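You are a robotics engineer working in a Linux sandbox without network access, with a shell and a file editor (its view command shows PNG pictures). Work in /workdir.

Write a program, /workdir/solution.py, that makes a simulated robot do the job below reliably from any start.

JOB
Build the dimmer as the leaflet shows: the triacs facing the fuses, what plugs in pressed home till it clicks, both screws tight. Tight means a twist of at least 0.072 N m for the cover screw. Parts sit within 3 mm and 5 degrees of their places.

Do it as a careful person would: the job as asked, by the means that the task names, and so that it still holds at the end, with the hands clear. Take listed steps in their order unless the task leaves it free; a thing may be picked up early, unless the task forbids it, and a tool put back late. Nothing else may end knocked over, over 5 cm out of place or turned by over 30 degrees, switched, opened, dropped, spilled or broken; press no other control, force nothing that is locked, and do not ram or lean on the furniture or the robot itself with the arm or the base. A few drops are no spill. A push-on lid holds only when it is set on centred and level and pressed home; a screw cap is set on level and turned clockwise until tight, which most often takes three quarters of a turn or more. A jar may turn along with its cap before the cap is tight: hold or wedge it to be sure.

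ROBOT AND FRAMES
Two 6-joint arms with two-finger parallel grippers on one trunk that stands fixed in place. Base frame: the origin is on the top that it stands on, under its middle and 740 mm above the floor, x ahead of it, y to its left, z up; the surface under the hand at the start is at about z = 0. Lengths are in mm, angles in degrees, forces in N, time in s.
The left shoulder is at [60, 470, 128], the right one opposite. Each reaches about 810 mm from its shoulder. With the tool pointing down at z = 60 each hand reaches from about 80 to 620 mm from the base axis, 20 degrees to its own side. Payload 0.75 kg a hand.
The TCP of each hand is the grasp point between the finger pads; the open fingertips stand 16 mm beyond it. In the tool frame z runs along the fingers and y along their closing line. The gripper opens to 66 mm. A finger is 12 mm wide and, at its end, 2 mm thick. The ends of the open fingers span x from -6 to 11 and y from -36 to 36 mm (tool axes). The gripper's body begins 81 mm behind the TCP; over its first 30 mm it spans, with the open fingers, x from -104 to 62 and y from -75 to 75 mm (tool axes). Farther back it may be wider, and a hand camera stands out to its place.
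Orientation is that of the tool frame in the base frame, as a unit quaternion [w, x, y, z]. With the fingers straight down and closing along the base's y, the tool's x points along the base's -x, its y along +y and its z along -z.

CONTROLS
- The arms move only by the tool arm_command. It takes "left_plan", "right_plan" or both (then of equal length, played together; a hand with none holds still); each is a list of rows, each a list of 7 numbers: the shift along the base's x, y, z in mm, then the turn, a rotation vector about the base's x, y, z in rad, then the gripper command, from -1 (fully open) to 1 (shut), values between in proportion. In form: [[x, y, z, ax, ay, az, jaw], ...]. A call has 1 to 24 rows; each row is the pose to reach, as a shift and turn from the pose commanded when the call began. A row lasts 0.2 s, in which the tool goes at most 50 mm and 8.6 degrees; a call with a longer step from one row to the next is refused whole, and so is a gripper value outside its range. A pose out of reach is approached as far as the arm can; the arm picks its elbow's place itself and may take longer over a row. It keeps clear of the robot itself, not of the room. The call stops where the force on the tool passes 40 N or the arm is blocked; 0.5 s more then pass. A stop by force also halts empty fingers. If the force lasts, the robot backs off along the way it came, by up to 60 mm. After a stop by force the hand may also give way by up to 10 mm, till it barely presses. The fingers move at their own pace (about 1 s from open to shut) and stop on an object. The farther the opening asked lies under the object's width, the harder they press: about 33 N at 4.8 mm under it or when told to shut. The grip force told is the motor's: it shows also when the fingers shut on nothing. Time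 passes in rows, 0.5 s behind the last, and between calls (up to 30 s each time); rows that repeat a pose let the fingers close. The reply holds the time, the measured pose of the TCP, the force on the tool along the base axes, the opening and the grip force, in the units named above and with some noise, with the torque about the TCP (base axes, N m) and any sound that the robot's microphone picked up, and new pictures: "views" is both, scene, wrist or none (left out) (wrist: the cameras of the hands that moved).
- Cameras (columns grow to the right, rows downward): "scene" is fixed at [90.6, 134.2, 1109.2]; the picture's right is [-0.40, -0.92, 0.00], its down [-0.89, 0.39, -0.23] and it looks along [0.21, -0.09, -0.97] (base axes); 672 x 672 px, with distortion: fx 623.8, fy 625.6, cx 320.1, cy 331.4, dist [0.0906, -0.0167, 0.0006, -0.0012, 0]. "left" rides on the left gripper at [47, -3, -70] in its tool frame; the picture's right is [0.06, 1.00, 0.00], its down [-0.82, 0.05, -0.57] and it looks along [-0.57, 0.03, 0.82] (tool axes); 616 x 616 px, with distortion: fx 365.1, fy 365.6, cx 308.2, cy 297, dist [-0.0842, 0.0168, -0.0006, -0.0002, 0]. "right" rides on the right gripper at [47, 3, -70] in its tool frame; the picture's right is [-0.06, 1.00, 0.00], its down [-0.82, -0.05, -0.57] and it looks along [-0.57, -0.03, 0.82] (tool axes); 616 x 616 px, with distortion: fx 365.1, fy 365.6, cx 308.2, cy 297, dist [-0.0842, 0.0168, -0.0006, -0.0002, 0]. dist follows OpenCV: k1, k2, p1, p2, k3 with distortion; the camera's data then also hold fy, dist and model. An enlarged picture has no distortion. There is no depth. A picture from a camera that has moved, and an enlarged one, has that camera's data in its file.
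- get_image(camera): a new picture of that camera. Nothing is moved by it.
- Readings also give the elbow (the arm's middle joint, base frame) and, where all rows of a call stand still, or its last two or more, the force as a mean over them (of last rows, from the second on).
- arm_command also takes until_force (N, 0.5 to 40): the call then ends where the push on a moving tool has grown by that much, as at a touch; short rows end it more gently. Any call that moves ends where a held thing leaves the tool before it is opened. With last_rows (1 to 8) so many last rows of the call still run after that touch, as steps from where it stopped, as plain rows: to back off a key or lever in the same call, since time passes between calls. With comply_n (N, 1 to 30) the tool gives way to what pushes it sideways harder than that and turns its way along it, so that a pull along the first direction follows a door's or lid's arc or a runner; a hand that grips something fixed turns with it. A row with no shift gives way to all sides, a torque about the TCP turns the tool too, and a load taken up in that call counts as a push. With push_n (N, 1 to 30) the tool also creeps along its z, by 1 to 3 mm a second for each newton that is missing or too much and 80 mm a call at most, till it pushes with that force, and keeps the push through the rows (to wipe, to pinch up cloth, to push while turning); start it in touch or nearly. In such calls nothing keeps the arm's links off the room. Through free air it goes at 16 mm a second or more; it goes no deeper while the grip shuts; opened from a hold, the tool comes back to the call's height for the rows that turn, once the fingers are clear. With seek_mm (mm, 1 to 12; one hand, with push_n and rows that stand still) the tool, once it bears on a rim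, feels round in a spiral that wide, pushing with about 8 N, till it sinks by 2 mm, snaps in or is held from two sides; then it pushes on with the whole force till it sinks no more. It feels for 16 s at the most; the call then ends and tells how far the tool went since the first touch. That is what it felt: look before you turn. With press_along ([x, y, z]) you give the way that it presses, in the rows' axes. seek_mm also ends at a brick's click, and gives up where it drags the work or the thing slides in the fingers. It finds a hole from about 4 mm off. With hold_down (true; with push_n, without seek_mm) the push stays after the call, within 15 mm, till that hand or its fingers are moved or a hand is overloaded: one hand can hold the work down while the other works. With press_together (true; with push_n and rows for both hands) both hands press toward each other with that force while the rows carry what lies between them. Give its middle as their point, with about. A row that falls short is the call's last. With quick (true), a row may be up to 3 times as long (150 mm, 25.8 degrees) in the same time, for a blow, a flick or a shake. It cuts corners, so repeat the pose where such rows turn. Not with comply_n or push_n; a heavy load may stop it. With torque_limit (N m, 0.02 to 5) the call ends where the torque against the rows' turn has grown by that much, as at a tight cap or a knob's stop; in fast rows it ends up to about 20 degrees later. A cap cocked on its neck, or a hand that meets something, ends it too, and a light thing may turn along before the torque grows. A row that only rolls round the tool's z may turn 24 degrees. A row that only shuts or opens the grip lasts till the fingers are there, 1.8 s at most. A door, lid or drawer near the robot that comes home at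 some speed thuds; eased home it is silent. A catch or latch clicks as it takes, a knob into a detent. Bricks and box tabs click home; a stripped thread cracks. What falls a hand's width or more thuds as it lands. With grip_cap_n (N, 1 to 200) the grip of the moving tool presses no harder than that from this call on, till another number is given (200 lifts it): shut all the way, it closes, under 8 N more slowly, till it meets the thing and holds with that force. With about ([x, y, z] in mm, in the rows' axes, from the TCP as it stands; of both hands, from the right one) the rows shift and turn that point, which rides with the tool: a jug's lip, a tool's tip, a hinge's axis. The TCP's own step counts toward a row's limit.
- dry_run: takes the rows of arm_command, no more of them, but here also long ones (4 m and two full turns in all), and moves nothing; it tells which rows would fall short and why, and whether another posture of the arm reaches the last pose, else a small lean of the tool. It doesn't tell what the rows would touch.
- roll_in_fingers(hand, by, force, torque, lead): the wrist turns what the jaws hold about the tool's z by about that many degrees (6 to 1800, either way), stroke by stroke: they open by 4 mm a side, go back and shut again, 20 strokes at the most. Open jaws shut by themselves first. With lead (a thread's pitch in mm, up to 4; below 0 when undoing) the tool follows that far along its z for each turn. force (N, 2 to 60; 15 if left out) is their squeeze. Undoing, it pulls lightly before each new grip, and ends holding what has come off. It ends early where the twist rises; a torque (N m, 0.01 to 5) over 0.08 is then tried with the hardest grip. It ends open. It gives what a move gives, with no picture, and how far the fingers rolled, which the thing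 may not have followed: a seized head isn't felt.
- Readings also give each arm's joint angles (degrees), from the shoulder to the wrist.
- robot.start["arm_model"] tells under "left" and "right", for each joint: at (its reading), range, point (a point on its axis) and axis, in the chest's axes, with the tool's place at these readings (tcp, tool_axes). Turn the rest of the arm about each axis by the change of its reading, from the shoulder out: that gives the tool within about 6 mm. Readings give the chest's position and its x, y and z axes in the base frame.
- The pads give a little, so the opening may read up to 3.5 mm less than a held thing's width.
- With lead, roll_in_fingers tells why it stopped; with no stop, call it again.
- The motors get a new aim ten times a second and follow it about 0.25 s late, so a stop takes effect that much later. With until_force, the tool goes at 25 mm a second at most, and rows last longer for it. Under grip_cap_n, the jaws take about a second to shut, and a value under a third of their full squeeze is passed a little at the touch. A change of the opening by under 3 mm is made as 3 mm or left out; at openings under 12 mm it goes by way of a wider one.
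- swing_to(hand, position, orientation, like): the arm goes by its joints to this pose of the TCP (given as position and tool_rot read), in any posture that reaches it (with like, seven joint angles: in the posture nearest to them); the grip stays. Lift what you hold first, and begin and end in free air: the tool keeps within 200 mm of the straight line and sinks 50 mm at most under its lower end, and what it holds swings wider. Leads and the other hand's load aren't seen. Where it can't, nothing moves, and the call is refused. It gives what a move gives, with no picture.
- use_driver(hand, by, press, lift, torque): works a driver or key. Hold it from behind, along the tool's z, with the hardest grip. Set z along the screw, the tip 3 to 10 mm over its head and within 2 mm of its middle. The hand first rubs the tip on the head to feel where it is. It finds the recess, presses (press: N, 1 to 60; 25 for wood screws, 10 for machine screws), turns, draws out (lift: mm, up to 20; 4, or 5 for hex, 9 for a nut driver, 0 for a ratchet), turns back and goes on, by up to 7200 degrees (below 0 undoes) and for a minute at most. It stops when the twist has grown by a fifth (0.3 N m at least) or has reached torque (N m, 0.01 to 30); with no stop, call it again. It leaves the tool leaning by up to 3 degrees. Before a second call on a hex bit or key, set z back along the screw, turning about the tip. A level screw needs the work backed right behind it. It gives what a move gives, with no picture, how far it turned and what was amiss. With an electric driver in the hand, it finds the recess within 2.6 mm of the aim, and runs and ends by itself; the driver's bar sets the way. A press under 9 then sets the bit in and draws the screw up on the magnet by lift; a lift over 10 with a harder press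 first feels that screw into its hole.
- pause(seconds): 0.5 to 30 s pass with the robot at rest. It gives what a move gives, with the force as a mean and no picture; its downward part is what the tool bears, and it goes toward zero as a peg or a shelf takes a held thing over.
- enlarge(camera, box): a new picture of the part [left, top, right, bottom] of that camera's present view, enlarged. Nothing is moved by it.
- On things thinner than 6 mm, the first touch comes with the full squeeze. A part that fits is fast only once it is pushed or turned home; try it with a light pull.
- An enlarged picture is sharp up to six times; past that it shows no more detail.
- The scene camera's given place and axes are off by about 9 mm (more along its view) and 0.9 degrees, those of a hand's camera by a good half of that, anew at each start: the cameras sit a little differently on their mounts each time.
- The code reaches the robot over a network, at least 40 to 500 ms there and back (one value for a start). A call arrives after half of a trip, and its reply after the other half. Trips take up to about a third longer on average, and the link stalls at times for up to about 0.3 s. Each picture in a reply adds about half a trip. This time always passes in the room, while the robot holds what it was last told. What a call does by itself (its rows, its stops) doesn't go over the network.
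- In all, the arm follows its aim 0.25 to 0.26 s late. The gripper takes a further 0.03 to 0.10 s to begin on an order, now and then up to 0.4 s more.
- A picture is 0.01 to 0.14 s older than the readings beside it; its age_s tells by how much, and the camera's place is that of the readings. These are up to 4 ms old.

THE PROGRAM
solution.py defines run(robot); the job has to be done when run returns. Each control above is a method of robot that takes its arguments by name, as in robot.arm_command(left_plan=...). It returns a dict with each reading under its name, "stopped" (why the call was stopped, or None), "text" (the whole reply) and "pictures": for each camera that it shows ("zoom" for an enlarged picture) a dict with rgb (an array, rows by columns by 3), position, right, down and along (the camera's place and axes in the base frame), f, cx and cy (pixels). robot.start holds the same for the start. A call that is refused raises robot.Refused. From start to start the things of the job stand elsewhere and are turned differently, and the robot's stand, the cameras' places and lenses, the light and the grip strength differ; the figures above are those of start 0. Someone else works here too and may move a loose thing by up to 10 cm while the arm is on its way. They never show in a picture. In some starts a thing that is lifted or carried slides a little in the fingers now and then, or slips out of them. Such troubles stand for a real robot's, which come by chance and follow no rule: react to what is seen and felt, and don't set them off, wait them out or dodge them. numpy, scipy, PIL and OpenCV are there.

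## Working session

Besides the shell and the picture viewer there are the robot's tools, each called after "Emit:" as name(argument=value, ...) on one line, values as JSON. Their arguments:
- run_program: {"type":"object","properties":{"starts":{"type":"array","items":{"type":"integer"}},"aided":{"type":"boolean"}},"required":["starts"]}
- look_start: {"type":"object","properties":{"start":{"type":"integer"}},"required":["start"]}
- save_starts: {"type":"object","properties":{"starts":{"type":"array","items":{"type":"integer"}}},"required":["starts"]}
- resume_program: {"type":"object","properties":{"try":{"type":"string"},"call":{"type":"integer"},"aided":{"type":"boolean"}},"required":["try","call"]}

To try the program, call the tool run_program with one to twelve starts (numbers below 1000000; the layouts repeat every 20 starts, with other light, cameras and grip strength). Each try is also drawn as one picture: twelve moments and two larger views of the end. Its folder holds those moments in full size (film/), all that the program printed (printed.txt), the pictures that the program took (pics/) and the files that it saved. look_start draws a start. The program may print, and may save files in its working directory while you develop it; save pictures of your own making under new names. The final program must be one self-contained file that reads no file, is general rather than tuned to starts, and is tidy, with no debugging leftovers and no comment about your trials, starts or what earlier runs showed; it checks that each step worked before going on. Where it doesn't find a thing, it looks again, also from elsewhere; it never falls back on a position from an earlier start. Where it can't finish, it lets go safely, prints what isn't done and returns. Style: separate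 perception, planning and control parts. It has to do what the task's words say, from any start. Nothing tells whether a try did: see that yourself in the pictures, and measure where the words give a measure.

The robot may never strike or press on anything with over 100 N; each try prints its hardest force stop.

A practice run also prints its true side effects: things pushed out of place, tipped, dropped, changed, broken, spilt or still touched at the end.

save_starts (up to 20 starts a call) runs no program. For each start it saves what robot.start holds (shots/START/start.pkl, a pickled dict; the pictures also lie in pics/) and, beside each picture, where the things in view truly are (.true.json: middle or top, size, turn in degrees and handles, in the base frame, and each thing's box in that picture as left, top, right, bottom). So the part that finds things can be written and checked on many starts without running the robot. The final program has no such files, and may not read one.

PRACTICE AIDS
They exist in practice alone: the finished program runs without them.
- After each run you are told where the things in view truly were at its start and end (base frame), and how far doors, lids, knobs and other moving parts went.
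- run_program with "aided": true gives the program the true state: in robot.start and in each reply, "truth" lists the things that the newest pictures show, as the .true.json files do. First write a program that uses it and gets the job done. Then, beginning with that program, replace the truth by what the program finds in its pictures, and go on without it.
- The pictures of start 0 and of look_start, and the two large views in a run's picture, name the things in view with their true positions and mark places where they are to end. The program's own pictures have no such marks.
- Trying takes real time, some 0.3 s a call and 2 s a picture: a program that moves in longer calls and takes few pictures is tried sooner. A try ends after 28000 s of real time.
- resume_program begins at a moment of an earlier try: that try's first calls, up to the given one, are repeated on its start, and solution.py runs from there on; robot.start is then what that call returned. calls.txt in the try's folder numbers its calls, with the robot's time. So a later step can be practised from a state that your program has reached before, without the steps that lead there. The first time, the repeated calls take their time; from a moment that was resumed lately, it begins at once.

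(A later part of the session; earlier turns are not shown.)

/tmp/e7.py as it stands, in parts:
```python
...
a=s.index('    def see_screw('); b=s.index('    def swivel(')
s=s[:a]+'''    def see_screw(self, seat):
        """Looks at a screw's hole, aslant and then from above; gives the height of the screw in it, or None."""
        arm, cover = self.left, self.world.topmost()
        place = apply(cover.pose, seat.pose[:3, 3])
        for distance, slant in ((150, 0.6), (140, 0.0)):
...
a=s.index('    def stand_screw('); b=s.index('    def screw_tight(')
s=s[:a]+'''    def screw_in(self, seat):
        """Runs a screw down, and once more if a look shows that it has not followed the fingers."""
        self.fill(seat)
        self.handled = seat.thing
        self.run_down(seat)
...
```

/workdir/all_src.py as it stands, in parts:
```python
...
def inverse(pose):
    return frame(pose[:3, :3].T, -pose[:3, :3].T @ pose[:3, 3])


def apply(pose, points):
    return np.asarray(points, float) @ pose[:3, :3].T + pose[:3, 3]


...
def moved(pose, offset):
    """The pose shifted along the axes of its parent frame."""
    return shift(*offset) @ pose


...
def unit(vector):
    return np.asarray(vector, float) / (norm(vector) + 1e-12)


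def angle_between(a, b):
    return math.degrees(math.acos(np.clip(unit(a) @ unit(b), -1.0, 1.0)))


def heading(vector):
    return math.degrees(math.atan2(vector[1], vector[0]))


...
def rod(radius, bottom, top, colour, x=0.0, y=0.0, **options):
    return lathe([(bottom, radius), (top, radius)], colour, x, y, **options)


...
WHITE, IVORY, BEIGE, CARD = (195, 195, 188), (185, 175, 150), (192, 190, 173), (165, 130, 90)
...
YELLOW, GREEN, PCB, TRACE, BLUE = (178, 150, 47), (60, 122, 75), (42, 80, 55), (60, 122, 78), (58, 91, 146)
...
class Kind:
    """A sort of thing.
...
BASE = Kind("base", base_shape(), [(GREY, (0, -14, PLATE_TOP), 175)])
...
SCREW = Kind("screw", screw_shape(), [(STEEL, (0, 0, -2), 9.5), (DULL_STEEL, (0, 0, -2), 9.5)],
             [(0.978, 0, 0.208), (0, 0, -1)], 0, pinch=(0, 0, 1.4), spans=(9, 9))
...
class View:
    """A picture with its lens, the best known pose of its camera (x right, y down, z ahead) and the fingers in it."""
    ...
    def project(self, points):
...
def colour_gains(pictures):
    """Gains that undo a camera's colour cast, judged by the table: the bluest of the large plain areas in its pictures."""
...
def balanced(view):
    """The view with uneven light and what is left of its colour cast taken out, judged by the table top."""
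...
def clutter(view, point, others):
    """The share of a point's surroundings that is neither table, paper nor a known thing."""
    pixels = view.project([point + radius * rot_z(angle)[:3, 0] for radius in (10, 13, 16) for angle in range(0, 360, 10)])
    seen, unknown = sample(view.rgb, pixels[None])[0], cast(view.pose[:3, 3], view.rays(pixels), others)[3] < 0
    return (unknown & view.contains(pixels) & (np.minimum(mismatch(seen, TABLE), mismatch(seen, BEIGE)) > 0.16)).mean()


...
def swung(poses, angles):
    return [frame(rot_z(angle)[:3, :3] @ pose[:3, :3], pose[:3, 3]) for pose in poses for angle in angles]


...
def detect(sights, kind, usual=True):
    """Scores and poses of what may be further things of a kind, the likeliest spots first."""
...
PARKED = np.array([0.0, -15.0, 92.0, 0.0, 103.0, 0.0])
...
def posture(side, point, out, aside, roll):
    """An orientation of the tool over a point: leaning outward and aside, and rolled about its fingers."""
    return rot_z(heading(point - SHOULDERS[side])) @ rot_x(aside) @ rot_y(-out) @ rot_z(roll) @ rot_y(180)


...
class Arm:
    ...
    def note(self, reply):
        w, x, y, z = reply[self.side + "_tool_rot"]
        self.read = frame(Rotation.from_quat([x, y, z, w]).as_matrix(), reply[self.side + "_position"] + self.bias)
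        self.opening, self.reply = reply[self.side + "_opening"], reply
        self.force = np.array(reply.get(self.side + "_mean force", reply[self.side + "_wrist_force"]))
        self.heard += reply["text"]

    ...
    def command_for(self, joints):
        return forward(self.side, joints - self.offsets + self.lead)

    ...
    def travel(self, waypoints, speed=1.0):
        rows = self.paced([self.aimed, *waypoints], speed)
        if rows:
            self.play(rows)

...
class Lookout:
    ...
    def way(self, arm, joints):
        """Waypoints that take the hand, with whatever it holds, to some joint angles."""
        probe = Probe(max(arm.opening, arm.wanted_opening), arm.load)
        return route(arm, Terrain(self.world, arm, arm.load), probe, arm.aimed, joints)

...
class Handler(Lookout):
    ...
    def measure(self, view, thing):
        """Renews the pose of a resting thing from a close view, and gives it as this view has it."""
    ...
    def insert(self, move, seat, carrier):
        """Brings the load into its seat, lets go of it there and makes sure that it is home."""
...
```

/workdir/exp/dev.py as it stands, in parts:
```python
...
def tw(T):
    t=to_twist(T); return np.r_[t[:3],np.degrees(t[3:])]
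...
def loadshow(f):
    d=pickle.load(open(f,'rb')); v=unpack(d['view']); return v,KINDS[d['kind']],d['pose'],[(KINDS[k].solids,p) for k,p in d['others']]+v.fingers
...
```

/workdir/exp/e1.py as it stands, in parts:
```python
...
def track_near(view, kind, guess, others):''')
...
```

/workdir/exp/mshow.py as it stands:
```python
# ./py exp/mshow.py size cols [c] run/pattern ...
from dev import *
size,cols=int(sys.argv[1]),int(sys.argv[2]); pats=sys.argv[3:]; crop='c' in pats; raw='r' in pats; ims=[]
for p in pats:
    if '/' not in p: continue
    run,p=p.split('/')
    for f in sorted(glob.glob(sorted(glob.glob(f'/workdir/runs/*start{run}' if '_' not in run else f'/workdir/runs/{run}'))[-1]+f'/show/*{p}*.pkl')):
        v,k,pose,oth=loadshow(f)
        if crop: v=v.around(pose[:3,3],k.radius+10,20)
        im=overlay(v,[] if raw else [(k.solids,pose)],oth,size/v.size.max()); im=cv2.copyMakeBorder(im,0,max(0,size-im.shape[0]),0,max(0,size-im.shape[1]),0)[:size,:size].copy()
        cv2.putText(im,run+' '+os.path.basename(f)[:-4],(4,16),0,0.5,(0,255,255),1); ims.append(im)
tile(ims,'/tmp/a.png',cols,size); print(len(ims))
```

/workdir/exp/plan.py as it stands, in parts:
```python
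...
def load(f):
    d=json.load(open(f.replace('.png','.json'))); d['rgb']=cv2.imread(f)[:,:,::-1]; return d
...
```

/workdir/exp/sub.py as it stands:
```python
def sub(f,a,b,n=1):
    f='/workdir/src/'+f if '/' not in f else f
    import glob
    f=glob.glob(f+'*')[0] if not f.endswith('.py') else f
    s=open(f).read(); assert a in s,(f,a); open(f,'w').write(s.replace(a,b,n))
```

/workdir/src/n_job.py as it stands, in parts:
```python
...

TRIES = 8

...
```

```bash
cd /workdir && ./py exp/e1.py && cat > exp/e2.py <<'E'
from sub import sub
sub('c_','FUSE = Kind("fuse", [rod(4.8, -10, 10, WHITE),','FUSE = Kind("fuse", [rod(4.8, -10, 10, CERAMIC),')
sub('c_','YELLOW, GREEN, PCB, TRACE, BLUE =','CERAMIC = (225, 225, 215)\nYELLOW, GREEN, PCB, TRACE, BLUE =')
E
./py exp/e2.py; cat > exp/t_fuse.py <<'E'
from dev import *
import time
rng=np.random.default_rng(0)
for f in sorted(glob.glob('/workdir/runs/058_start*/show/*measure.pkl')):
    d=pickle.load(open(f,'rb'))
    if d['kind']!='fuse': continue
    v,k,pose,oth=loadshow(f); out=[]; t=time.time()
    if not any(s in f for s in ('146','149','141')): continue
    for i in range(3):
        g=pose if i==0 else swung([moved(pose,np.r_[rng.uniform(-6,6,2),0])],[rng.uniform(-15,15)])[0]
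        fit,c=track_near(v,k,g,oth); out.append('%.2f %3d %.2f %s'%(fit.quality,fit.count,c,np.r_[(fit.pose-pose)[:3,3],tw(fit.pose@inverse(pose))[5]].round(1)))
    print(f[-31:-16],'%.1fs'%((time.time()-t)/3),' | '.join(out))
E
time ./py exp/t_fuse.py; cat > exp/t_scr.py <<'E'
from dev import *
import time
for f in sorted(glob.glob('/workdir/runs/058_start*/show/*measure.pkl')):
    d=pickle.load(open(f,'rb'))
    if d['kind']!='screw': continue
    v,k,pose,oth=loadshow(f); t=time.time()
    if '149' in f and int(os.path.basename(f)[:4])>640: continue
    ray=unit(pose[:3,3]-v.pose[:3,3])
    fit,c=track_near(v,k,moved(pose,(0,0,4.63-pose[2,3])),oth)
    print(f[-31:-16],'%.1fs'%(time.time()-t),'el %.0f'%np.degrees(np.arcsin(-ray[2])),'q %.2f n %3d cov %.2f clut %.2f'%(fit.quality,fit.count,c,clutter(balanced(v),apply(fit.pose,(0,0,-4)),oth)),(fit.pose-pose)[:3,3].round(1),'tilt %.1f'%angle_between(fit.pose[:3,2],pose[:3,2]))
E
./py exp/t_scr.py
```

```text
rt141/show/0219 0.3s 0.70  78 0.92 [-0.   0.2 -0.4 -0.1] | 0.70  78 0.92 [-0.   0.1 -0.4 -0.2] | 0.70  78 0.92 [-0.   0.2 -0.4 -0.1]
rt141/show/0252 0.3s 0.63  73 0.78 [ 0.   0.1 -0.3  0.1] | 0.64  74 0.78 [ 0.   0.1 -0.3  0.1] | 0.64  74 0.78 [ 0.   0.1 -0.3  0.1]
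rt146/show/0077 0.3s 0.75  92 0.91 [-0.1 -0.2 -0.6 -0. ] | 0.76  93 0.91 [-0.1 -0.2 -0.7 -0.1] | 0.76  93 0.91 [-0.1 -0.2 -0.6 -0.1]
rt146/show/0117 0.4s 0.60  83 0.40 [-0.  -1.2  1.  -0. ] | 0.51  68 0.36 [-0.3 -3.8  0.4 -1.1] | 0.60  84 0.40 [-0.  -1.2  1.  -0. ]
rt146/show/0157 0.3s 0.72  69 0.83 [-0.  -0.2  0.5 -0.1] | 0.74  71 0.84 [-0.  -0.1  0.3 -0.1] | 0.73  69 0.84 [-0.  -0.1  0.4 -0. ]
rt146/show/0170 0.3s 0.65  83 0.85 [-2.8 10.6 -1.1 -1.4] | 0.65  82 0.85 [-2.8 10.6 -1.1 -1.4] | 0.64  81 0.85 [-2.8 10.6 -1.1 -1.4]
rt146/show/0180 0.3s 0.65  79 0.86 [ 0.1  0.2 -0.7 -0.2] | 0.66  80 0.86 [ 0.1  0.2 -0.7 -0.1] | 0.65  79 0.86 [ 0.1  0.2 -0.7 -0.2]
rt146/show/0201 0.3s 0.63  78 0.86 [-0.7 -0.6 -0.7  5.2] | 0.62  77 0.86 [-0.7 -0.5 -0.7  5.2] | 0.63  78 0.86 [-0.7 -0.5 -0.7  5.2]
rt146/show/0212 0.3s 0.17  13 0.08 [-8.5  8.1 -0.   7.2] | 0.25  23 0.08 [1.5 1.6 0.1 2.5] | 0.26  21 0.04 [-4.8  0.  -0.2 -0.8]
rt146/show/0231 0.3s 0.40  43 0.42 [-0.1  0.2  0.1  0.3] | 0.42  45 0.43 [-0.1  0.1  0.   0.2] | 0.40  43 0.43 [-0.1  0.1  0.   0.2]
rt146/show/0241 0.3s 0.46  39 0.07 [-0.1  0.1 -0.1  0.1] | 0.45  38 0.07 [-0.1  0.  -0.1  0.1] | 0.45  38 0.07 [-0.1  0.  -0.1  0.2]
rt146/show/0244 0.3s 0.30  35 0.04 [-1.3  0.5 -0.6 -3.1] | 0.29  34 0.04 [-1.1  0.8 -0.4 -3.2] | 0.27  32 0.04 [-1.1 -1.5 -0.4 -3.3]
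rt146/show/0263 0.3s 0.53  26 0.34 [-0.3 -2.4 -0.7 -0.8] | 0.46  26 0.38 [-0.4 -2.5 -0.6  1.2] | 0.53  21 0.37 [ 0.3 -0.1  0.3 -0.1]
rt146/show/0282 0.3s 0.44  59 0.48 [ -0.6 -17.5   0.8  -0.1] | 0.44  58 0.48 [ -0.5 -18.1   0.7  -0.1] | 0.45  59 0.48 [ -0.6 -16.8   0.7  -0.1]
rt146/show/0292 0.3s 0.33  39 0.03 [-1.4 -1.   0.2 -0.2] | 0.26  32 0.04 [-0.8 -0.3 -0.2  3.5] | 0.32  38 0.04 [-1.2 -0.9  0.3 -0.3]
rt149/show/0077 0.3s 0.77  85 0.88 [ 0.1 -0.3 -0.7 -0.1] | 0.77  85 0.88 [ 0.1 -0.3 -0.7 -0.1] | 0.77  85 0.88 [ 0.1 -0.3 -0.7 -0.1]
rt149/show/0113 0.3s 0.82  65 0.82 [-0.   0.   0.  -1.6] | 0.80  63 0.83 [-0.   0.  -0.   0.1] | 0.82  65 0.82 [-0.   0.   0.  -1.5]
rt149/show/0126 0.3s 0.65  74 0.81 [-0.1 -0.  -0.4 -0.1] | 0.67  76 0.81 [-0.1 -0.  -0.4 -0.1] | 0.66  75 0.81 [-0.1 -0.  -0.4 -0.1]
rt149/show/0157 0.3s 0.77  87 0.81 [ 0.1 -0.3 -0.7 -0. ] | 0.77  87 0.81 [ 0.1 -0.3 -0.7 -0. ] | 0.77  87 0.81 [ 0.1 -0.3 -0.7 -0. ]
rt149/show/0159 0.3s 0.76  89 0.80 [ 0.1 -0.2 -0.5  0.1] | 0.77  90 0.80 [ 0.1 -0.2 -0.5  0.1] | 0.77  90 0.80 [ 0.1 -0.2 -0.5  0.1]
rt141/show/0652 0.2s el 67 q 0.49 n  62 cov 0.68 clut 0.00 [ 0.2 -0.1 -0. ] tilt 3.3
rt141/show/0671 0.3s el 25 q 0.69 n 116 cov 0.68 clut 0.05 [ 2.8  6.1 -2.8] tilt 0.6
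rt141/show/0674 0.3s el 31 q 0.62 n 110 cov 0.54 clut 0.06 [ 2.3  4.9 -3. ] tilt 0.9
rt141/show/0698 0.2s el 75 q 0.68 n  81 cov 0.74 clut 0.01 [ 0. -0. -0.] tilt 0.1
rt141/show/0715 0.3s el 29 q 0.65 n 118 cov 0.81 clut 0.03 [-0.1 -0.1 -0. ] tilt 0.6
rt144/show/0510 0.2s el 71 q 0.42 n  67 cov 0.64 clut 0.00 [-0.  -0.7 -0. ] tilt 3.9
rt144/show/0526 0.3s el 36 q 0.65 n 124 cov 0.65 clut 0.02 [0.4 0.3 0.3] tilt 0.2
rt144/show/0550 0.2s el 73 q 0.55 n  73 cov 0.68 clut 0.00 [-0. -0. -0.] tilt 0.2
rt144/show/0567 0.3s el 32 q 0.64 n 111 cov 0.56 clut 0.05 [ 2.3  4.5 -3. ] tilt 1.1
rt144/show/0589 0.2s el 72 q 0.31 n  47 cov 0.30 clut 0.20 [-0.2 -2.1 -0. ] tilt 11.7
rt144/show/0605 0.3s el 28 q 0.22 n  40 cov 0.23 clut 0.44 [-16.9 -13.9  -1.7] tilt 1.1
rt144/show/0621 0.2s el 72 q 0.54 n  70 cov 0.64 clut 0.05 [-0.  -0.  -0.1] tilt 0.1
rt144/show/0638 0.3s el 33 q 0.66 n 119 cov 0.40 clut 0.07 [ 2.3  4.2 -2.8] tilt 1.1
rt145/show/0538 0.2s el 85 q 0.42 n  61 cov 0.68 clut 0.00 [-0. -0. -0.] tilt 0.2
rt145/show/0555 0.3s el 30 q 0.71 n 130 cov 0.72 clut 0.05 [ 4.8  0.3 -2.6] tilt 0.7
rt145/show/0581 0.2s el 69 q 0.56 n  71 cov 0.63 clut 0.00 [0. 0. 0.] tilt 0.2
rt145/show/0598 0.3s el 33 q 0.63 n 115 cov 0.66 clut 0.04 [-0.5 -0.2 -0.3] tilt 0.4
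rt147/show/0504 0.2s el 69 q 0.55 n  70 cov 0.64 clut 0.00 [ 0. -0.  0.] tilt 0.2
rt147/show/0523 0.3s el 29 q 0.65 n 116 cov 0.47 clut 0.06 [-1.2  1.  -0.9] tilt 0.7
rt147/show/0547 0.2s el 67 q 0.54 n  66 cov 0.66 clut 0.00 [-0.4 -0.7 -0. ] tilt 2.0
rt147/show/0565 0.3s el 30 q 0.62 n 108 cov 0.77 clut 0.04 [-5.  -2.  -2.9] tilt 1.0
rt147/show/0568 0.3s el 31 q 0.65 n 115 cov 0.72 clut 0.04 [-5.2 -2.  -3.1] tilt 0.9
rt148/show/0553 0.2s el 68 q 0.55 n  71 cov 0.68 clut 0.00 [ 0.1 -0.  -0.2] tilt 0.1
rt148/show/0570 0.3s el 26 q 0.75 n 138 cov 0.82 clut 0.04 [ 0.4 -0.  -0.2] tilt 0.5
rt148/show/0594 0.3s el 26 q 0.64 n 119 cov 0.78 clut 0.04 [ 0.2  0.  -0.1] tilt 0.5
rt149/show/0536 0.2s el 68 q 0.42 n  69 cov 0.61 clut 0.04 [-0.1  0.3  0. ] tilt 1.8
rt149/show/0553 0.3s el 27 q 0.70 n 121 cov 0.75 clut 0.05 [ 6.4  0.1 -3. ] tilt 0.4
rt149/show/0556 0.3s el 27 q 0.71 n 125 cov 0.77 clut 0.04 [ 5.8  0.1 -2.7] tilt 0.6
rt149/show/0577 0.2s el 68 q 0.57 n  71 cov 0.66 clut 0.00 [ 0.2  0.2 -0. ] tilt 2.1
rt149/show/0594 0.3s el 25 q 0.67 n 116 cov 0.80 clut 0.03 [-5.7 -2.5 -2.6] tilt 2.6
rt149/show/0597 0.3s el 26 q 0.70 n 121 cov 0.71 clut 0.05 [-5.4 -1.6 -2.4] tilt 1.7
rt149/show/0617 0.3s el 27 q 0.69 n 119 cov 0.77 clut 0.05 [ 4.6 -4.4 -3. ] tilt 0.6
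rt149/show/0620 0.3s el 26 q 0.68 n 115 cov 0.76 clut 0.05 [ 5.2 -4.7 -3.1] tilt 0.7
rt149/show/0640 0.3s el 27 q 0.69 n 118 cov 0.77 clut 0.05 [ 5.  -4.5 -3.1] tilt 0.6
rt151/show/0664 0.2s el 59 q 0.41 n  71 cov 0.63 clut 0.00 [0.1 0.  0.1] tilt 0.9
rt151/show/0680 0.3s el 29 q 0.70 n 129 cov 0.73 clut 0.05 [-0.5 -0.2 -0.3] tilt 0.6
rt151/show/0705 0.2s el 57 q 0.40 n  70 cov 0.64 clut 0.01 [0.5 0.5 0.5] tilt 2.4
rt151/show/0722 0.3s el 31 q 0.55 n  97 cov 0.54 clut 0.06 [-5.2 -0.1 -2.9] tilt 0.6
rt151/show/0743 0.2s el 71 q 0.54 n  73 cov 0.67 clut 0.00 [-0. -0.  0.] tilt 0.3
rt151/show/0747 0.3s el 31 q 0.56 n  99 cov 0.54 clut 0.06 [-5.  -0.  -2.8] tilt 0.7
rt151/show/0750 0.3s el 30 q 0.62 n 108 cov 0.56 clut 0.06 [-5.4 -0.1 -2.8] tilt 0.6
rt155/show/0527 0.2s el 74 q 0.68 n  88 cov 0.70 clut 0.01 [ 0.  0. -0.] tilt 0.1
rt155/show/0548 0.3s el 38 q 0.80 n 115 cov 0.59 clut 0.03 [-0.5  0.1  0.4] tilt 0.9
rt155/show/0564 0.3s el 28 q 0.62 n 115 cov 0.78 clut 0.03 [0.1 0.1 0.1] tilt 0.2
rt155/show/0590 0.2s el 69 q 0.55 n  72 cov 0.67 clut 0.00 [ 0.1 -0.   0.1] tilt 0.3
rt155/show/0608 0.3s el 33 q 0.45 n  85 cov 0.54 clut 0.05 [ 0.1 -0.   0. ] tilt 0.1
rt159/show/0537 0.2s el 66 q 0.51 n  65 cov 0.63 clut 0.00 [-0.2 -0.1  0.3] tilt 2.7
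rt159/show/0555 0.3s el 29 q 0.64 n 115 cov 0.56 clut 0.05 [-0.3  0.2 -0.2] tilt 0.6
rt159/show/0577 0.2s el 75 q 0.27 n  41 cov 0.16 clut 0.25 [ 0. -0.  0.] tilt 0.0
rt159/show/0594 0.2s el 80 q 0.32 n  48 cov 0.71 clut 0.01 [ 0.7 -1.8  0.1] tilt 17.4
rt159/show/0611 0.2s el 50 q 0.78 n 105 cov 0.63 clut 0.01 [-0. -0. -0.] tilt 0.1
rt159/show/0628 0.3s el 28 q 0.61 n 110 cov 0.57 clut 0.05 [-0.9  0.8 -0.6] tilt 0.5
real	0m20.034s
user	0m20.121s
sys	0m0.112s
```

```bash
cd /workdir && cat > exp/e3.py <<'E'
from sub import sub
sub('f_','''        filled = filled * np.interp(clutter(view, apply(pose, (0, 0, -4)), others), (0.04, 0.11), (1.0, 0.4))''',
'''        around = clutter(view, apply(pose, (0, 0, -4)), [(kind.solids, pose), *others])
        filled = filled * np.interp(around, (0.05, 0.13), (1.0, 0.4))''')
sub('f_','((2.5, 10), (5, 10), (10, 10)) if kind is SCREW else ((5, 6), (10, 6), (10, 20), (22, 16), (22, 40))',
 '((2.5, 10), (5, 10), (5, 45), (10, 10)) if kind is SCREW else ((5, 6), (10, 6), (10, 20), (22, 40))')
sub('k_','''        self.right.travel([PARKED])
        best = (0.0, None)
        for swing in (10, 80, -35):
            if best[0] < 0.72:
                self.left.travel([PARKED + (swing, 0, 0, 0, 0, 0)])
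                picture = self.robot.get_image(camera="scene")["pictures"]["scene"]
                view = balanced(View(picture, colour_gains([picture["rgb"]])))
                best = max([best, *detect([(view, [])], BASE)], key=lambda pair: pair[0])
        if best[0] < 0.5:
''','''        self.right.swing(PARKED)
        best = (0.0, None)
        for camera, swing in (("scene", 10), ("scene", 80), ("scene", -35), ("left", -45), ("left", -25), ("left", -60)):
            if best[0] < (0.72 if camera == "scene" else 0.55):
                self.left.travel([PARKED + (swing, 0, 0, 0, 0, 0)])
                picture = self.robot.get_image(camera=camera)["pictures"][camera]
                view = balanced(View(picture, colour_gains([picture["rgb"]])))
                best = max([best, *detect([(view, [])], BASE)], key=lambda pair: pair[0])
        if best[0] < 0.5:
''')
sub('k_','"""Finds the base roughly, by the scene camera; if need be with the left arm swung out of its way."""',
 '"""Finds the base roughly: by the scene camera, the left arm swung out of its way, or else by the left hand\'s."""')
sub('j_','''    def solve(self, pose):''','''    def swing(self, joints):
        """Lets the robot move the joints itself, which brings even a stretched arm into the elbow-up posture."""
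        pose, like = self.command_for(joints), np.insert(joints - self.offsets, 2, 0.0)
        x, y, z, w = Rotation.from_matrix(pose[:3, :3]).as_quat().tolist()
        try:
            self.note(self.robot.swing_to(hand=self.side, position=pose[:3, 3].tolist(), orientation=[w, x, y, z],
                                          like=like.tolist()))
        except self.robot.Refused:
            return self.travel([joints])
        self.command = self.read if self.reply["stopped"] else pose
        return self.travel([joints])

    def solve(self, pose):''')
E
./py exp/e3.py; sed -i 's/clutter(balanced(v),apply(fit.pose,(0,0,-4)),oth)/clutter(balanced(v),apply(fit.pose,(0,0,-4)),[(k.solids,fit.pose),*oth])/' exp/t_scr.py; ./py exp/t_scr.py | awk '{print $1,$4,$6,$8,$10,$12,$NF}' | paste - - - ; cat > exp/t_base.py <<'E'
from dev import *
from multiprocessing import Pool
def one(s):
    d=pickle.load(open(f'/workdir/shots/{s}/start.pkl','rb')); pic=d['pictures']['left']
    tr=[t for t in json.load(open(f'/workdir/shots/{s}/pics/000_scene.true.json'))['things'] if 'base' in t['name']]
    v=balanced(View(pic,colour_gains([pic['rgb']])))
    c=sorted(detect([(v,[])],BASE),key=lambda p:-p[0])
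    t=np.array(tr[0]['centre']) if tr else np.zeros(3)
    return s,np.round(d['left_joint angles'][0]),v.project(t).round(),[(round(sc,2),(apply(p,(0,-14,0))-t)[:2].round(),round(heading(p[:3,0]))) for sc,p in c[:2]]
with Pool(4) as p:
    for r in p.map(one,[143,150]+list(range(200,218))): print(*r)
E
nproc; time ./py exp/t_base.py; cat build res; ls exp | tr '\n' ' '
```

```text
rt141/show/0652 67 0.52 65 0.65 0.00 0.2	rt141/show/0671 25 0.68 114 0.72 0.03 0.7	rt141/show/0674 31 0.62 110 0.62 0.04 0.9
rt141/show/0698 75 0.68 81 0.74 0.01 0.1	rt141/show/0715 29 0.65 118 0.81 0.03 0.6	rt144/show/0510 71 0.42 67 0.64 0.00 3.9
rt144/show/0526 36 0.65 124 0.65 0.02 0.2	rt144/show/0550 73 0.55 73 0.68 0.00 0.2	rt144/show/0567 32 0.64 111 0.59 0.05 1.1
rt144/show/0589 72 0.31 47 0.30 0.20 11.7	rt144/show/0605 28 0.22 40 0.23 0.38 1.1	rt144/show/0621 72 0.56 73 0.68 0.05 0.1
rt144/show/0638 33 0.66 119 0.46 0.07 1.1	rt145/show/0538 85 0.42 61 0.68 0.00 0.2	rt145/show/0555 30 0.71 130 0.76 0.04 0.7
rt145/show/0581 69 0.56 71 0.63 0.00 0.2	rt145/show/0598 33 0.63 115 0.66 0.04 0.4	rt147/show/0504 69 0.55 71 0.64 0.00 0.2
rt147/show/0523 29 0.65 116 0.54 0.04 0.7	rt147/show/0547 67 0.54 66 0.66 0.00 2.0	rt147/show/0565 30 0.62 108 0.77 0.03 1.0
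rt147/show/0568 31 0.65 115 0.72 0.04 0.9	rt148/show/0553 68 0.55 71 0.68 0.00 0.1	rt148/show/0570 26 0.75 138 0.82 0.02 0.5
rt148/show/0594 26 0.64 119 0.78 0.02 0.5	rt149/show/0536 68 0.42 69 0.61 0.04 1.8	rt149/show/0553 27 0.70 121 0.79 0.03 0.4
rt149/show/0556 27 0.71 125 0.77 0.02 0.6	rt149/show/0577 68 0.57 71 0.66 0.00 2.1	rt149/show/0594 25 0.66 113 0.80 0.02 2.3
rt149/show/0597 26 0.70 121 0.75 0.03 1.7	rt149/show/0617 27 0.69 119 0.81 0.04 0.6	rt149/show/0620 26 0.68 115 0.81 0.03 0.7
rt149/show/0640 27 0.69 118 0.82 0.03 0.6	rt151/show/0664 59 0.41 71 0.63 0.00 0.9	rt151/show/0680 29 0.70 129 0.77 0.04 0.6
rt151/show/0705 57 0.47 82 0.67 0.01 0.1	rt151/show/0722 31 0.55 97 0.63 0.05 0.6	rt151/show/0743 71 0.54 73 0.67 0.00 0.3
rt151/show/0747 31 0.56 99 0.62 0.04 0.7	rt151/show/0750 30 0.62 108 0.64 0.04 0.6	rt155/show/0527 74 0.68 88 0.70 0.01 0.1
rt155/show/0548 38 0.80 115 0.59 0.01 0.9	rt155/show/0564 28 0.62 115 0.78 0.03 0.2	rt155/show/0590 69 0.55 72 0.67 0.00 0.3
rt155/show/0608 33 0.45 85 0.57 0.04 0.1	rt159/show/0537 66 0.51 65 0.63 0.00 2.7	rt159/show/0555 29 0.64 115 0.59 0.04 0.6
rt159/show/0577 75 0.27 41 0.16 0.25 0.0	rt159/show/0594 80 0.32 48 0.71 0.01 17.4	rt159/show/0611 50 0.78 105 0.63 0.01 0.1
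rt159/show/0628 28 0.61 110 0.60 0.04 0.5		
2
143 22.0 [-358. -370.] [(np.float64(0.87), array([345., 226.]), -92)]
150 37.0 [-358. -370.] [(np.float64(0.78), array([362., 222.]), -87)]
200 19.0 [-358. -370.] [(np.float64(0.81), array([362., 223.]), -92)]
201 32.0 [-358. -370.] [(np.float64(0.76), array([361., 225.]), -89)]
202 26.0 [-358. -370.] [(np.float64(0.78), array([348., 133.]), -87)]
203 23.0 [-358. -370.] [(np.float64(0.89), array([351., 223.]), -92)]
204 21.0 [-358. -370.] [(np.float64(0.77), array([352., 234.]), -92)]
205 10.0 [-358. -370.] [(np.float64(0.61), array([361., 212.]), 86)]
206 12.0 [-358. -370.] [(np.float64(0.68), array([364., 239.]), -89)]
207 8.0 [-358. -370.] [(np.float64(0.29), array([249., 208.]), 122)]
208 37.0 [-240. -370.] [(np.float64(0.88), array([355., 220.]), -94)]
209 21.0 [-358. -370.] [(np.float64(0.64), array([334., 194.]), -87)]
210 14.0 [-358. -370.] [(np.float64(0.87), array([365., 208.]), -87)]
211 33.0 [-358. -370.] [(np.float64(0.81), array([303., 187.]), -89)]
212 14.0 [-358. -370.] [(np.float64(0.86), array([362., 198.]), -89)]
213 18.0 [-358. -370.] []
214 28.0 [-337. -370.] [(np.float64(0.81), array([348., 191.]), -86)]
215 8.0 [-358. -370.] [(np.float64(0.51), array([324., 187.]), 87)]
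216 20.0 [-358. -370.] [(np.float64(0.85), array([327., 152.]), -89)]
217 50.0 [-196. -370.] [(np.float64(0.88), array([295., 160.]), -89)]
#!/bin/bash
# ./build [experiment files...]  -> solution.py
cd /workdir; cat src/[a-z]_*.py "$@" | sed "s|__CFG__|$(cat cfg.json)|" > solution.py; python3 -m pyflakes solution.py 2>/dev/null; python3 -c "import ast;ast.parse(open('/workdir/solution.py').read())"
#!/bin/bash
# ./res RUNDIR CALL SEATS  -> cfg + build
cd /workdir; echo "{\"ck\":\"$1/ck_$2.pkl\",\"seats\":[$3]}" > cfg.json; [ "$1" = - ] && echo "{\"seats\":[$3]}" > cfg.json; ./build exp/harness.py exp/${4:-go}.py
bundle.py dev.py e1.py e10.py e11.py e12.py e13.py e14.py e2.py e20.py e21.py e22.py e23.py e24.py e25.py e26.py e27.py e28.py e29.py e3.py e30.py e4.py e5.py e6.py e7.py e8.py e9.py go.py harness.py lib0.py mshow.py plan.py show.py sub.py survey.py t_132.py t_a.py t_ask.py t_base.py t_cal.py t_cal2.py t_cal3.py t_cal4.py t_cal5.py t_cov.py t_cov2.py t_cross.py t_depth.py t_detect.py t_disc.py t_drv.py t_drv2.py t_drv3.py t_drv4.py t_drv5.py t_dry.py t_fb.py t_fit.py t_fuse.py t_h.py t_held.py t_hue.py t_knob.py t_model.py t_park.py t_plan.py t_rel.py t_sag.py t_scr.py t_sdepth.py t_starts.py t_stock.py t_tw2.py t_twin.py why.py x_foot.py x_reach.py x_screw.py x_tip.py 
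real	0m4.026s
user	0m7.075s
sys	0m0.144s
```

```bash
cd /workdir && (./py exp/t_dry.py 0 052_start115 > /tmp/dry.txt 2>&1 &) ; ./lg 058_start141 "app \[|stops so far|cand|lowered" | sed -n 3,50p | cut -c1-150; cat exp/harness.py exp/go.py; ./py exp/mshow.py 400 4 141/00*held 141/01*held
```

```text
[47|112] CHECKPOINT 47
[47|112] STEP 1 fit the board real 143 cpu 21
[47|112] MOVE right board [494.46 -38. -0.] cost 36 lean 30 30 [140. 40. 0.]
[71|212] GAINS right [0.99 1. 1.01]
[71|212] MOVE right board [496.39 -37.18 -0.] cost 36 lean 30 30 [140. 40. 0.]
[74|221] measure board 0.81 728 0.58 [-0.13 0.19 0.06] [-0.63 0.64 0.42]
[77|229] at grasp [-2.32 -0.79 -3.43 0.21 -0.17 0.08] [0.7 1.4 2.8]
[78|231] gripped 26.6 26.5 31.9
[82|240] held board 0.71 641 [-0.67 0.02 -0.04 0.23 0.23 0.07] 26.6
[86|249] MOVE left board [140. 40. 0.] cost 0 lean 0 0 True
[89|259] carrier base 0.71 248 [-0.41 0.22 0.38 -0.08 -0.03 -0.04]
[91|265] measure board 0.04 37 0.17 [-0.09 0.31 176.19] [-1.77 12.52 0.28]
[91|265] TROUBLE 1 fit the board the board is not where it was
[98|279] carrier base 0.71 371 [0.41 -0.27 0.32 0. 0.15 0.04]
[98|279] MOVE left board [77.8 116.85 -0.] cost 0 lean 0 0 True
[100|286] carrier base 0.71 248 [-0.32 0.35 0.58 -0.16 -0.05 -0.11]
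[102|292] measure board 0.74 665 0.76 [0.15 -0.1 -0.25] [-0.68 0.34 -1.94]
[105|300] at grasp [-0.19 -0.29 0.09 -0.22 -0.12 0.28] [-0.2 -0.7 2.6]
[106|301] gripped 29.5 30 32.2
[110|311] held board 0.15 135 [0.55 -0.1 0.66 0.35 -1.66 1.17] 29.5
[110|311] TROUBLE 1 fit the board the board is not in the hand as it should be
[122|338] carrier base 0.71 371 [0.3 -0.18 0.3 0.07 0.19 0.07]
[122|338] MOVE left board [77.12 117.19 -0.] cost 0 lean 0 0 True
[126|350] carrier base 0.74 506 [0. 0.17 0.21 -0.14 0.08 0.19]
[128|356] measure board 0.73 655 0.78 [0.26 -0.1 0.11] [2.76 0.43 -2.08]
[130|362] at grasp [0.38 -1. -1. -0.09 -0.02 0.17] [0.6 -2. 2.4]
[131|363] gripped 29.5 30 31.6
[135|373] held board 0.4 359 [0.44 -0.08 -2.56 0.8 13.51 0.58] 29.5
[135|373] TROUBLE 1 fit the board the board is not in the hand as it should be
[147|402] carrier base 0.73 330 [-0.23 -0.06 -0.08 0.08 -0.01 -0.01]
[147|402] MOVE left board [79.87 117.62 -0.] cost 8 lean 0 0 True
[149|407] carrier base 0.76 400 [0.05 0.07 0.2 -0.15 0.3 -0.23]
[151|413] measure board 0.75 678 0.8 [0.33 -0.04 -0.49] [1.47 -0.65 -2.3]
[153|418] at grasp [0.73 0.92 -0.43 -0.36 0.11 0.06] [-0.4 -0.9 2.1]
[154|420] gripped 26.3 26.5 31.9
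[157|428] held board 0.73 661 [-0.05 -0.11 0.99 -0.55 11.19 -0.38] 26.6
[157|428] TROUBLE 1 fit the board the board is not in the hand as it should be
[169|456] carrier base 0.7 371 [0.05 0.01 0.16 0.09 -0.06 0.16]
[169|456] MOVE left board [81.34 116.97 -0.] cost 13 lean 30 30 True
[172|465] carrier base 0.76 468 [-0.3 -0.26 0.04 -0.1 0.04 0.14]
[174|471] measure board 0.81 731 0.72 [0.26 -0.14 0.01] [2.13 -2.27 -1.96]
[176|476] at grasp [0.59 -1.04 1.33 0.22 -0.11 -0.3] [0.4 0.3 2.]
[177|478] gripped 29.5 30 32.0
[181|487] held board 0.14 122 [0.55 -0.34 0.36 -1.68 1.98 0.26] 29.5
[181|487] TROUBLE 1 fit the board the board is not in the hand as it should be
[192|515] carrier base 0.75 336 [0.34 0.5 0.39 0.07 -0.01 -0.09]
[192|515] MOVE left board [83.47 114.7 -0.] cost 13 lean 30 30 True
[195|523] carrier base 0.73 536 [-0.26 -0.26 0.38 0.25 0.06 -0.03]
# ---- dev harness ----
import pickle,time,traceback,os,sys,io,json
np.set_printoptions(precision=2,suppress=True,linewidth=170)
_log=open('log.txt','w')
CFG=__CFG__
_clock=[0.0,0,0]; _T0=time.time()
def P(*a): print('[%d|%.0f]'%(_clock[1],_clock[0]),*a,file=_log,flush=True)
def tw(T):
    t=to_twist(T); return np.r_[t[:3],np.degrees(t[3:])]
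def pack(v):
    return dict(rgb=cv2.imencode('.png',v.rgb)[1],focal=v.focal,centre=v.centre,dist=v.dist,pose=v.pose,fingers=[(f[1],2*abs(f[0][0].points[0,1])) for f in v.fingers])
KINDS={k.name:k for k in STOCK}
_shapes={id(k.solids):k.name for k in STOCK}
def SHOW(tag,view,kind,pose,others):
    os.makedirs('show',exist_ok=True); _clock[2]+=1
    pickle.dump(dict(view=pack(view),kind=kind.name,pose=pose,others=[(_shapes[id(s)],p) for s,p in others if id(s) in _shapes]),open('show/%04d_%03d_%s.pkl'%(_clock[1],_clock[2],tag),'wb'))
class Spy:
    def __init__(s,robot): s._r=robot; s.start=robot.start; s.Refused=robot.Refused
    def __getattr__(s,name):
        def call(**kw):
            if _clock[1]>CFG.get('calls',4500) or time.time()-_T0>60*CFG.get("minutes",42): raise RuntimeError('watchdog')
            _clock[1]+=1; r=getattr(s._r,name)(**kw); _clock[0]=r.get('clock',_clock[0])
            extra=[l for l in r['text'].split('\n') if l and not l.startswith(('left_','right_','clock','chest','left joints allow','right joints allow'))]
            if extra and name not in('get_image','enlarge'): P(name,'|'.join(extra)[:400])
            return r
        return call
class _Pk(pickle.Pickler):
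    def persistent_id(s,o):
        if isinstance(o,Kind): return ('kind',o.name)
        if isinstance(o,Spy): return ('robot',)
        if isinstance(o,type) and o.__name__ in globals() and globals()[o.__name__] is o and o.__name__ not in('Rotation',): return ('class',o.__name__)
def save_state(B):
    for a in (B.left,B.right): a.reply={k:v for k,v in a.reply.items() if k!='pictures'}; a.heard=a.heard[-200:]
    _Pk(open('ck_%d.pkl'%_clock[1],'wb'),2).dump(B); P('CHECKPOINT',_clock[1])
def load_state(f,robot):
    class U(pickle.Unpickler):
        def persistent_load(s,p): return KINDS[p[1]] if p[0]=='kind' else robot if p[0]=='robot' else globals()[p[1]]
    _clock[1]=int(f.split('ck_')[1][:-4]); B=U(open(f,'rb')).load()
    new=leaflet()
    for a in (B.left,B.right): a.__dict__.setdefault('lead',np.zeros(6)); a.__dict__.setdefault('command',a.__dict__.get('aim')); a.__dict__.setdefault('taken',None); a.__dict__.setdefault('bias',np.zeros(3)); a.__dict__.setdefault('gains',np.ones(3)); a.__dict__.setdefault('barred',[]); a.__dict__.setdefault('at_limit',False)
    for k in ('mirages','tried'): B.world.__dict__.setdefault(k,[])
    B.__dict__.setdefault('handled',None)
    for a,b in zip(new,B.seats): a.thing=b.thing; a.height=getattr(b,'height',STANDING)
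    B.seats=new
    return B
def begin(robot):
    robot=Spy(robot); cfg=CFG
    if cfg.get('ck'): return load_state('/workdir/runs/'+cfg['ck'],robot),cfg
    return Builder(robot),cfg
import resource
_steps,_attempt=Builder.steps,Builder.attempt
def steps(self): return [(f'{i} {s[0]}',*s[1:]) for i,s in enumerate(_steps(self)) if not CFG.get('seats') or i in CFG['seats']]
def attempt(self,words,*a):
    P('STEP',words,'real %.0f cpu %.0f'%(time.time()-_T0,time.process_time())); r=_attempt(self,words,*a)
    if r: save_state(self)
    return r
Builder.steps,Builder.attempt=steps,attempt
def run(robot):
    try: begin(robot)[0].build()
    except Exception: P(traceback.format_exc())
    P('END rss',resource.getrusage(0).ru_maxrss//1024,'cpu',round(time.process_time()),'real',round(time.time()-_T0))
7
```

View /tmp/a.png

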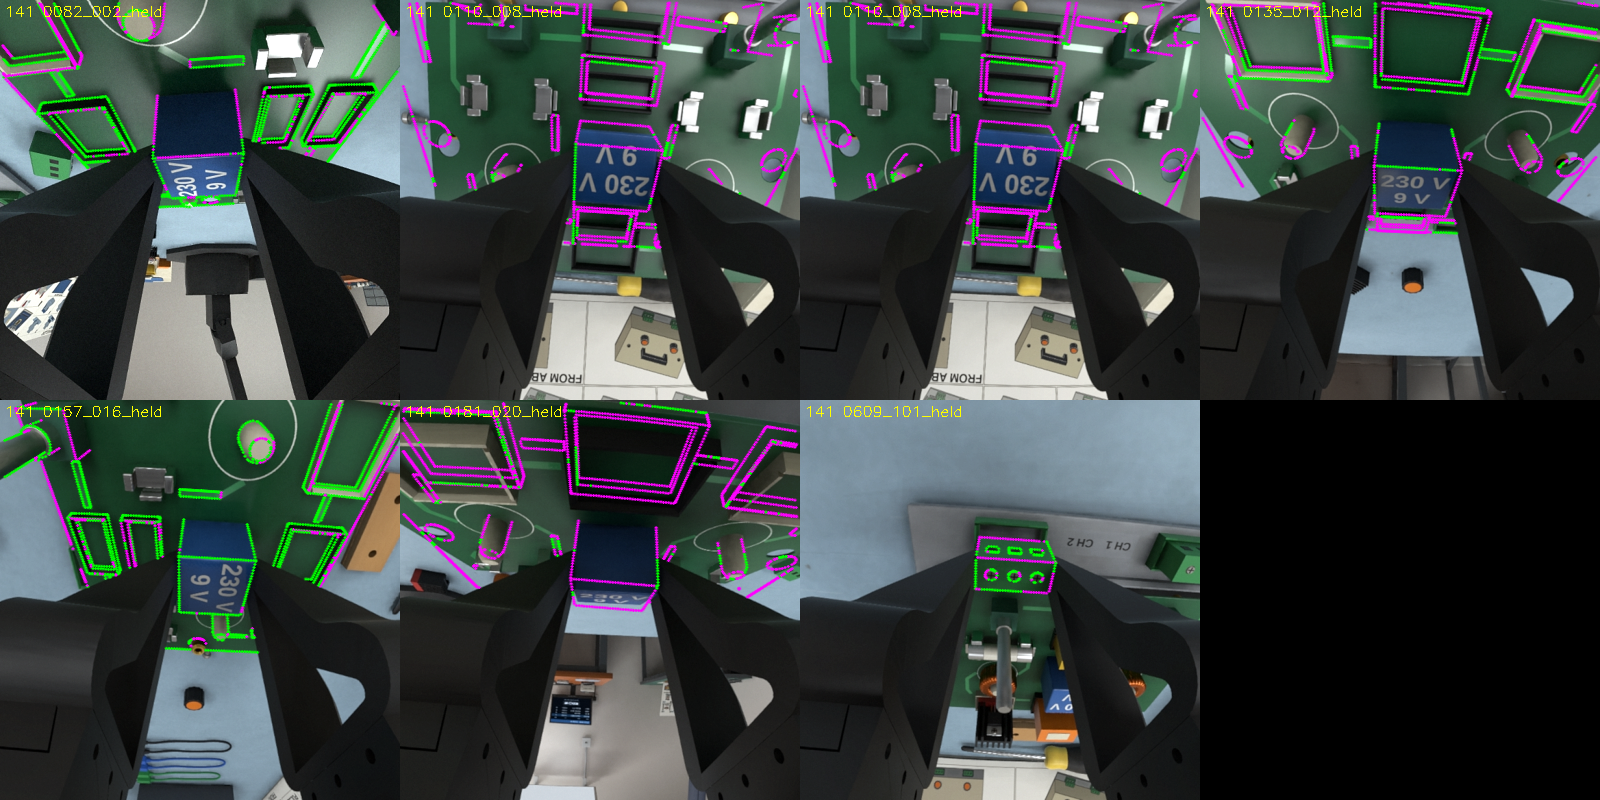

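```bash
cd /workdir && ls runs/058_start141/film runs/058_start141/pics | head -60 | tr '\n' ' '; ./lg 058_start141 "stops so far|cand" | awk -F'[[|]' '$2>=106 && $2<=122' | cut -c1-170; ./lg 058_start141 "stops so far|cand|app" | awk -F'[[|]' '$2>=192 && $2<=216' | cut -c1-170; ./py -c "
import cv2,numpy as np,glob
fs=sorted(glob.glob('runs/058_start141/film/*'))[1:4]
cv2.imwrite('/tmp/a.png',np.hstack([cv2.resize(cv2.imread(f)[:,120:520],None,fx=1.4,fy=1.4) for f in fs]))"; cat /tmp/dry.txt | tail -5
```

```text
runs/058_start141/film: 00_0s.png 01_52s.png 02_103s.png 03_236s.png 04_366s.png 05_566s.png 06_781s.png 07_969s.png 08_1198s.png 09_1633s.png 10_2014s.png 11_2393s.png  runs/058_start141/pics: 000_left.json 000_left.png 000_right.json 000_right.png 000_scene.json 000_scene.png 004_scene.json 004_scene.png 006_left.json 006_left.png 010_left.json 010_left.png 013_left.json 013_left.png 019_left.json 019_left.png 023_left.json 023_left.png 027_left.json 027_left.png 031_left.json 031_left.png 034_left.json 034_left.png 037_left.json 037_left.png 040_left.json 040_left.png 042_left.json 042_left.png 045_left.json 045_left.png 047_left.json 047_left.png 050_left.json 050_left.png 052_left.json 052_left.png 055_left.json 055_left.png 058_left.json 058_left.png 060_left.json 060_left.png 063_left.json [106|301] gripped 29.5 30 32.2
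[110|311] held board 0.15 135 [0.55 -0.1 0.66 0.35 -1.66 1.17] 29.5
[110|311] TROUBLE 1 fit the board the board is not in the hand as it should be
[114|322] lowered 15.0 [2.97 1.28 16.06] [0.6 0.6 6.1]
[115|324] lowered 7.0 [3.21 0.76 8.34] [1. -1.3 5.4]
[116|326] lowered -0.8 [3.3 0.76 1.7] [0.9 -1.2 5.7]
[122|338] carrier base 0.71 371 [0.3 -0.18 0.3 0.07 0.19 0.07]
[122|338] MOVE left board [77.12 117.19 -0.] cost 0 lean 0 0 True
[192|515] carrier base 0.75 336 [0.34 0.5 0.39 0.07 -0.01 -0.09]
[192|515] MOVE left board [83.47 114.7 -0.] cost 13 lean 30 30 True
[195|523] carrier base 0.73 536 [-0.26 -0.26 0.38 0.25 0.06 -0.03]
[197|529] measure board 0.78 701 0.77 [0.2 -0.04 -0.33] [2.96 1.3 -1.92]
[200|537] at grasp [-0.78 0.85 -0.04 0.12 -0.12 -0.06] [0.6 -1.6 3.4]
[201|539] gripped 29.5 30 32.0
[204|547] held board 0.72 651 [-0.41 -0.09 0.49 -0.22 -0.19 -0.09] 29.5
[207|555] lowered 38.0 [-0.24 0.17 38.5] [0.2 -1.3 2.3]
[208|557] lowered 30.0 [-0.02 0.32 30.05] [1.9 -1.6 1.7]
[209|558] lowered 22.0 [-0.39 0.19 21.52] [0.3 -1.2 0.9]
[210|561] lowered 14.0 [0.94 0.16 13.09] [0.3 -0.9 1.2]
[211|563] lowered 6.0 [0.28 0.42 5.35] [2.2 -1.9 2.1]
[212|564] lowered -0.8 [0.21 0.2 -0.16] [1.4 -0.9 4.6]
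[216|571] seated 0.67 [0.04 0.55 0.27] 0.1
[216|571] CHECKPOINT 216
[216|571] STEP 2 fit the fuse real 571 cpu 41
[216|571] MOVE left fuse [238.67 504.42 10.8] cost 21 lean 0 23 True
```

View /tmp/a.png

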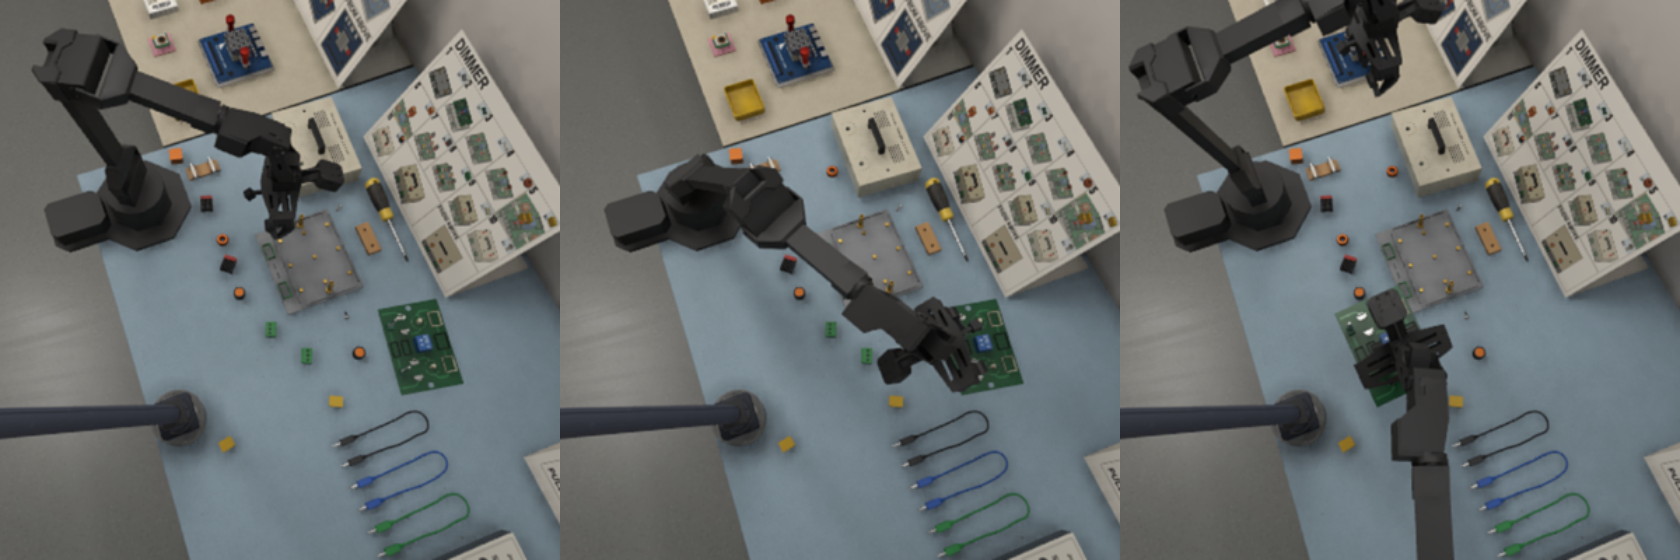

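```bash
cd /workdir && sed -i 's/^TRIES = 8/TRIES = 10/' src/n_job.py && sleep 20; tail -4 /tmp/dry.txt | cut -c1-300; cp solution.py bak/solution_058.py; ./res - 0 "0"
```

```text
052_start115 0 moves 30 rows 4600 299 asked 0 32s
```

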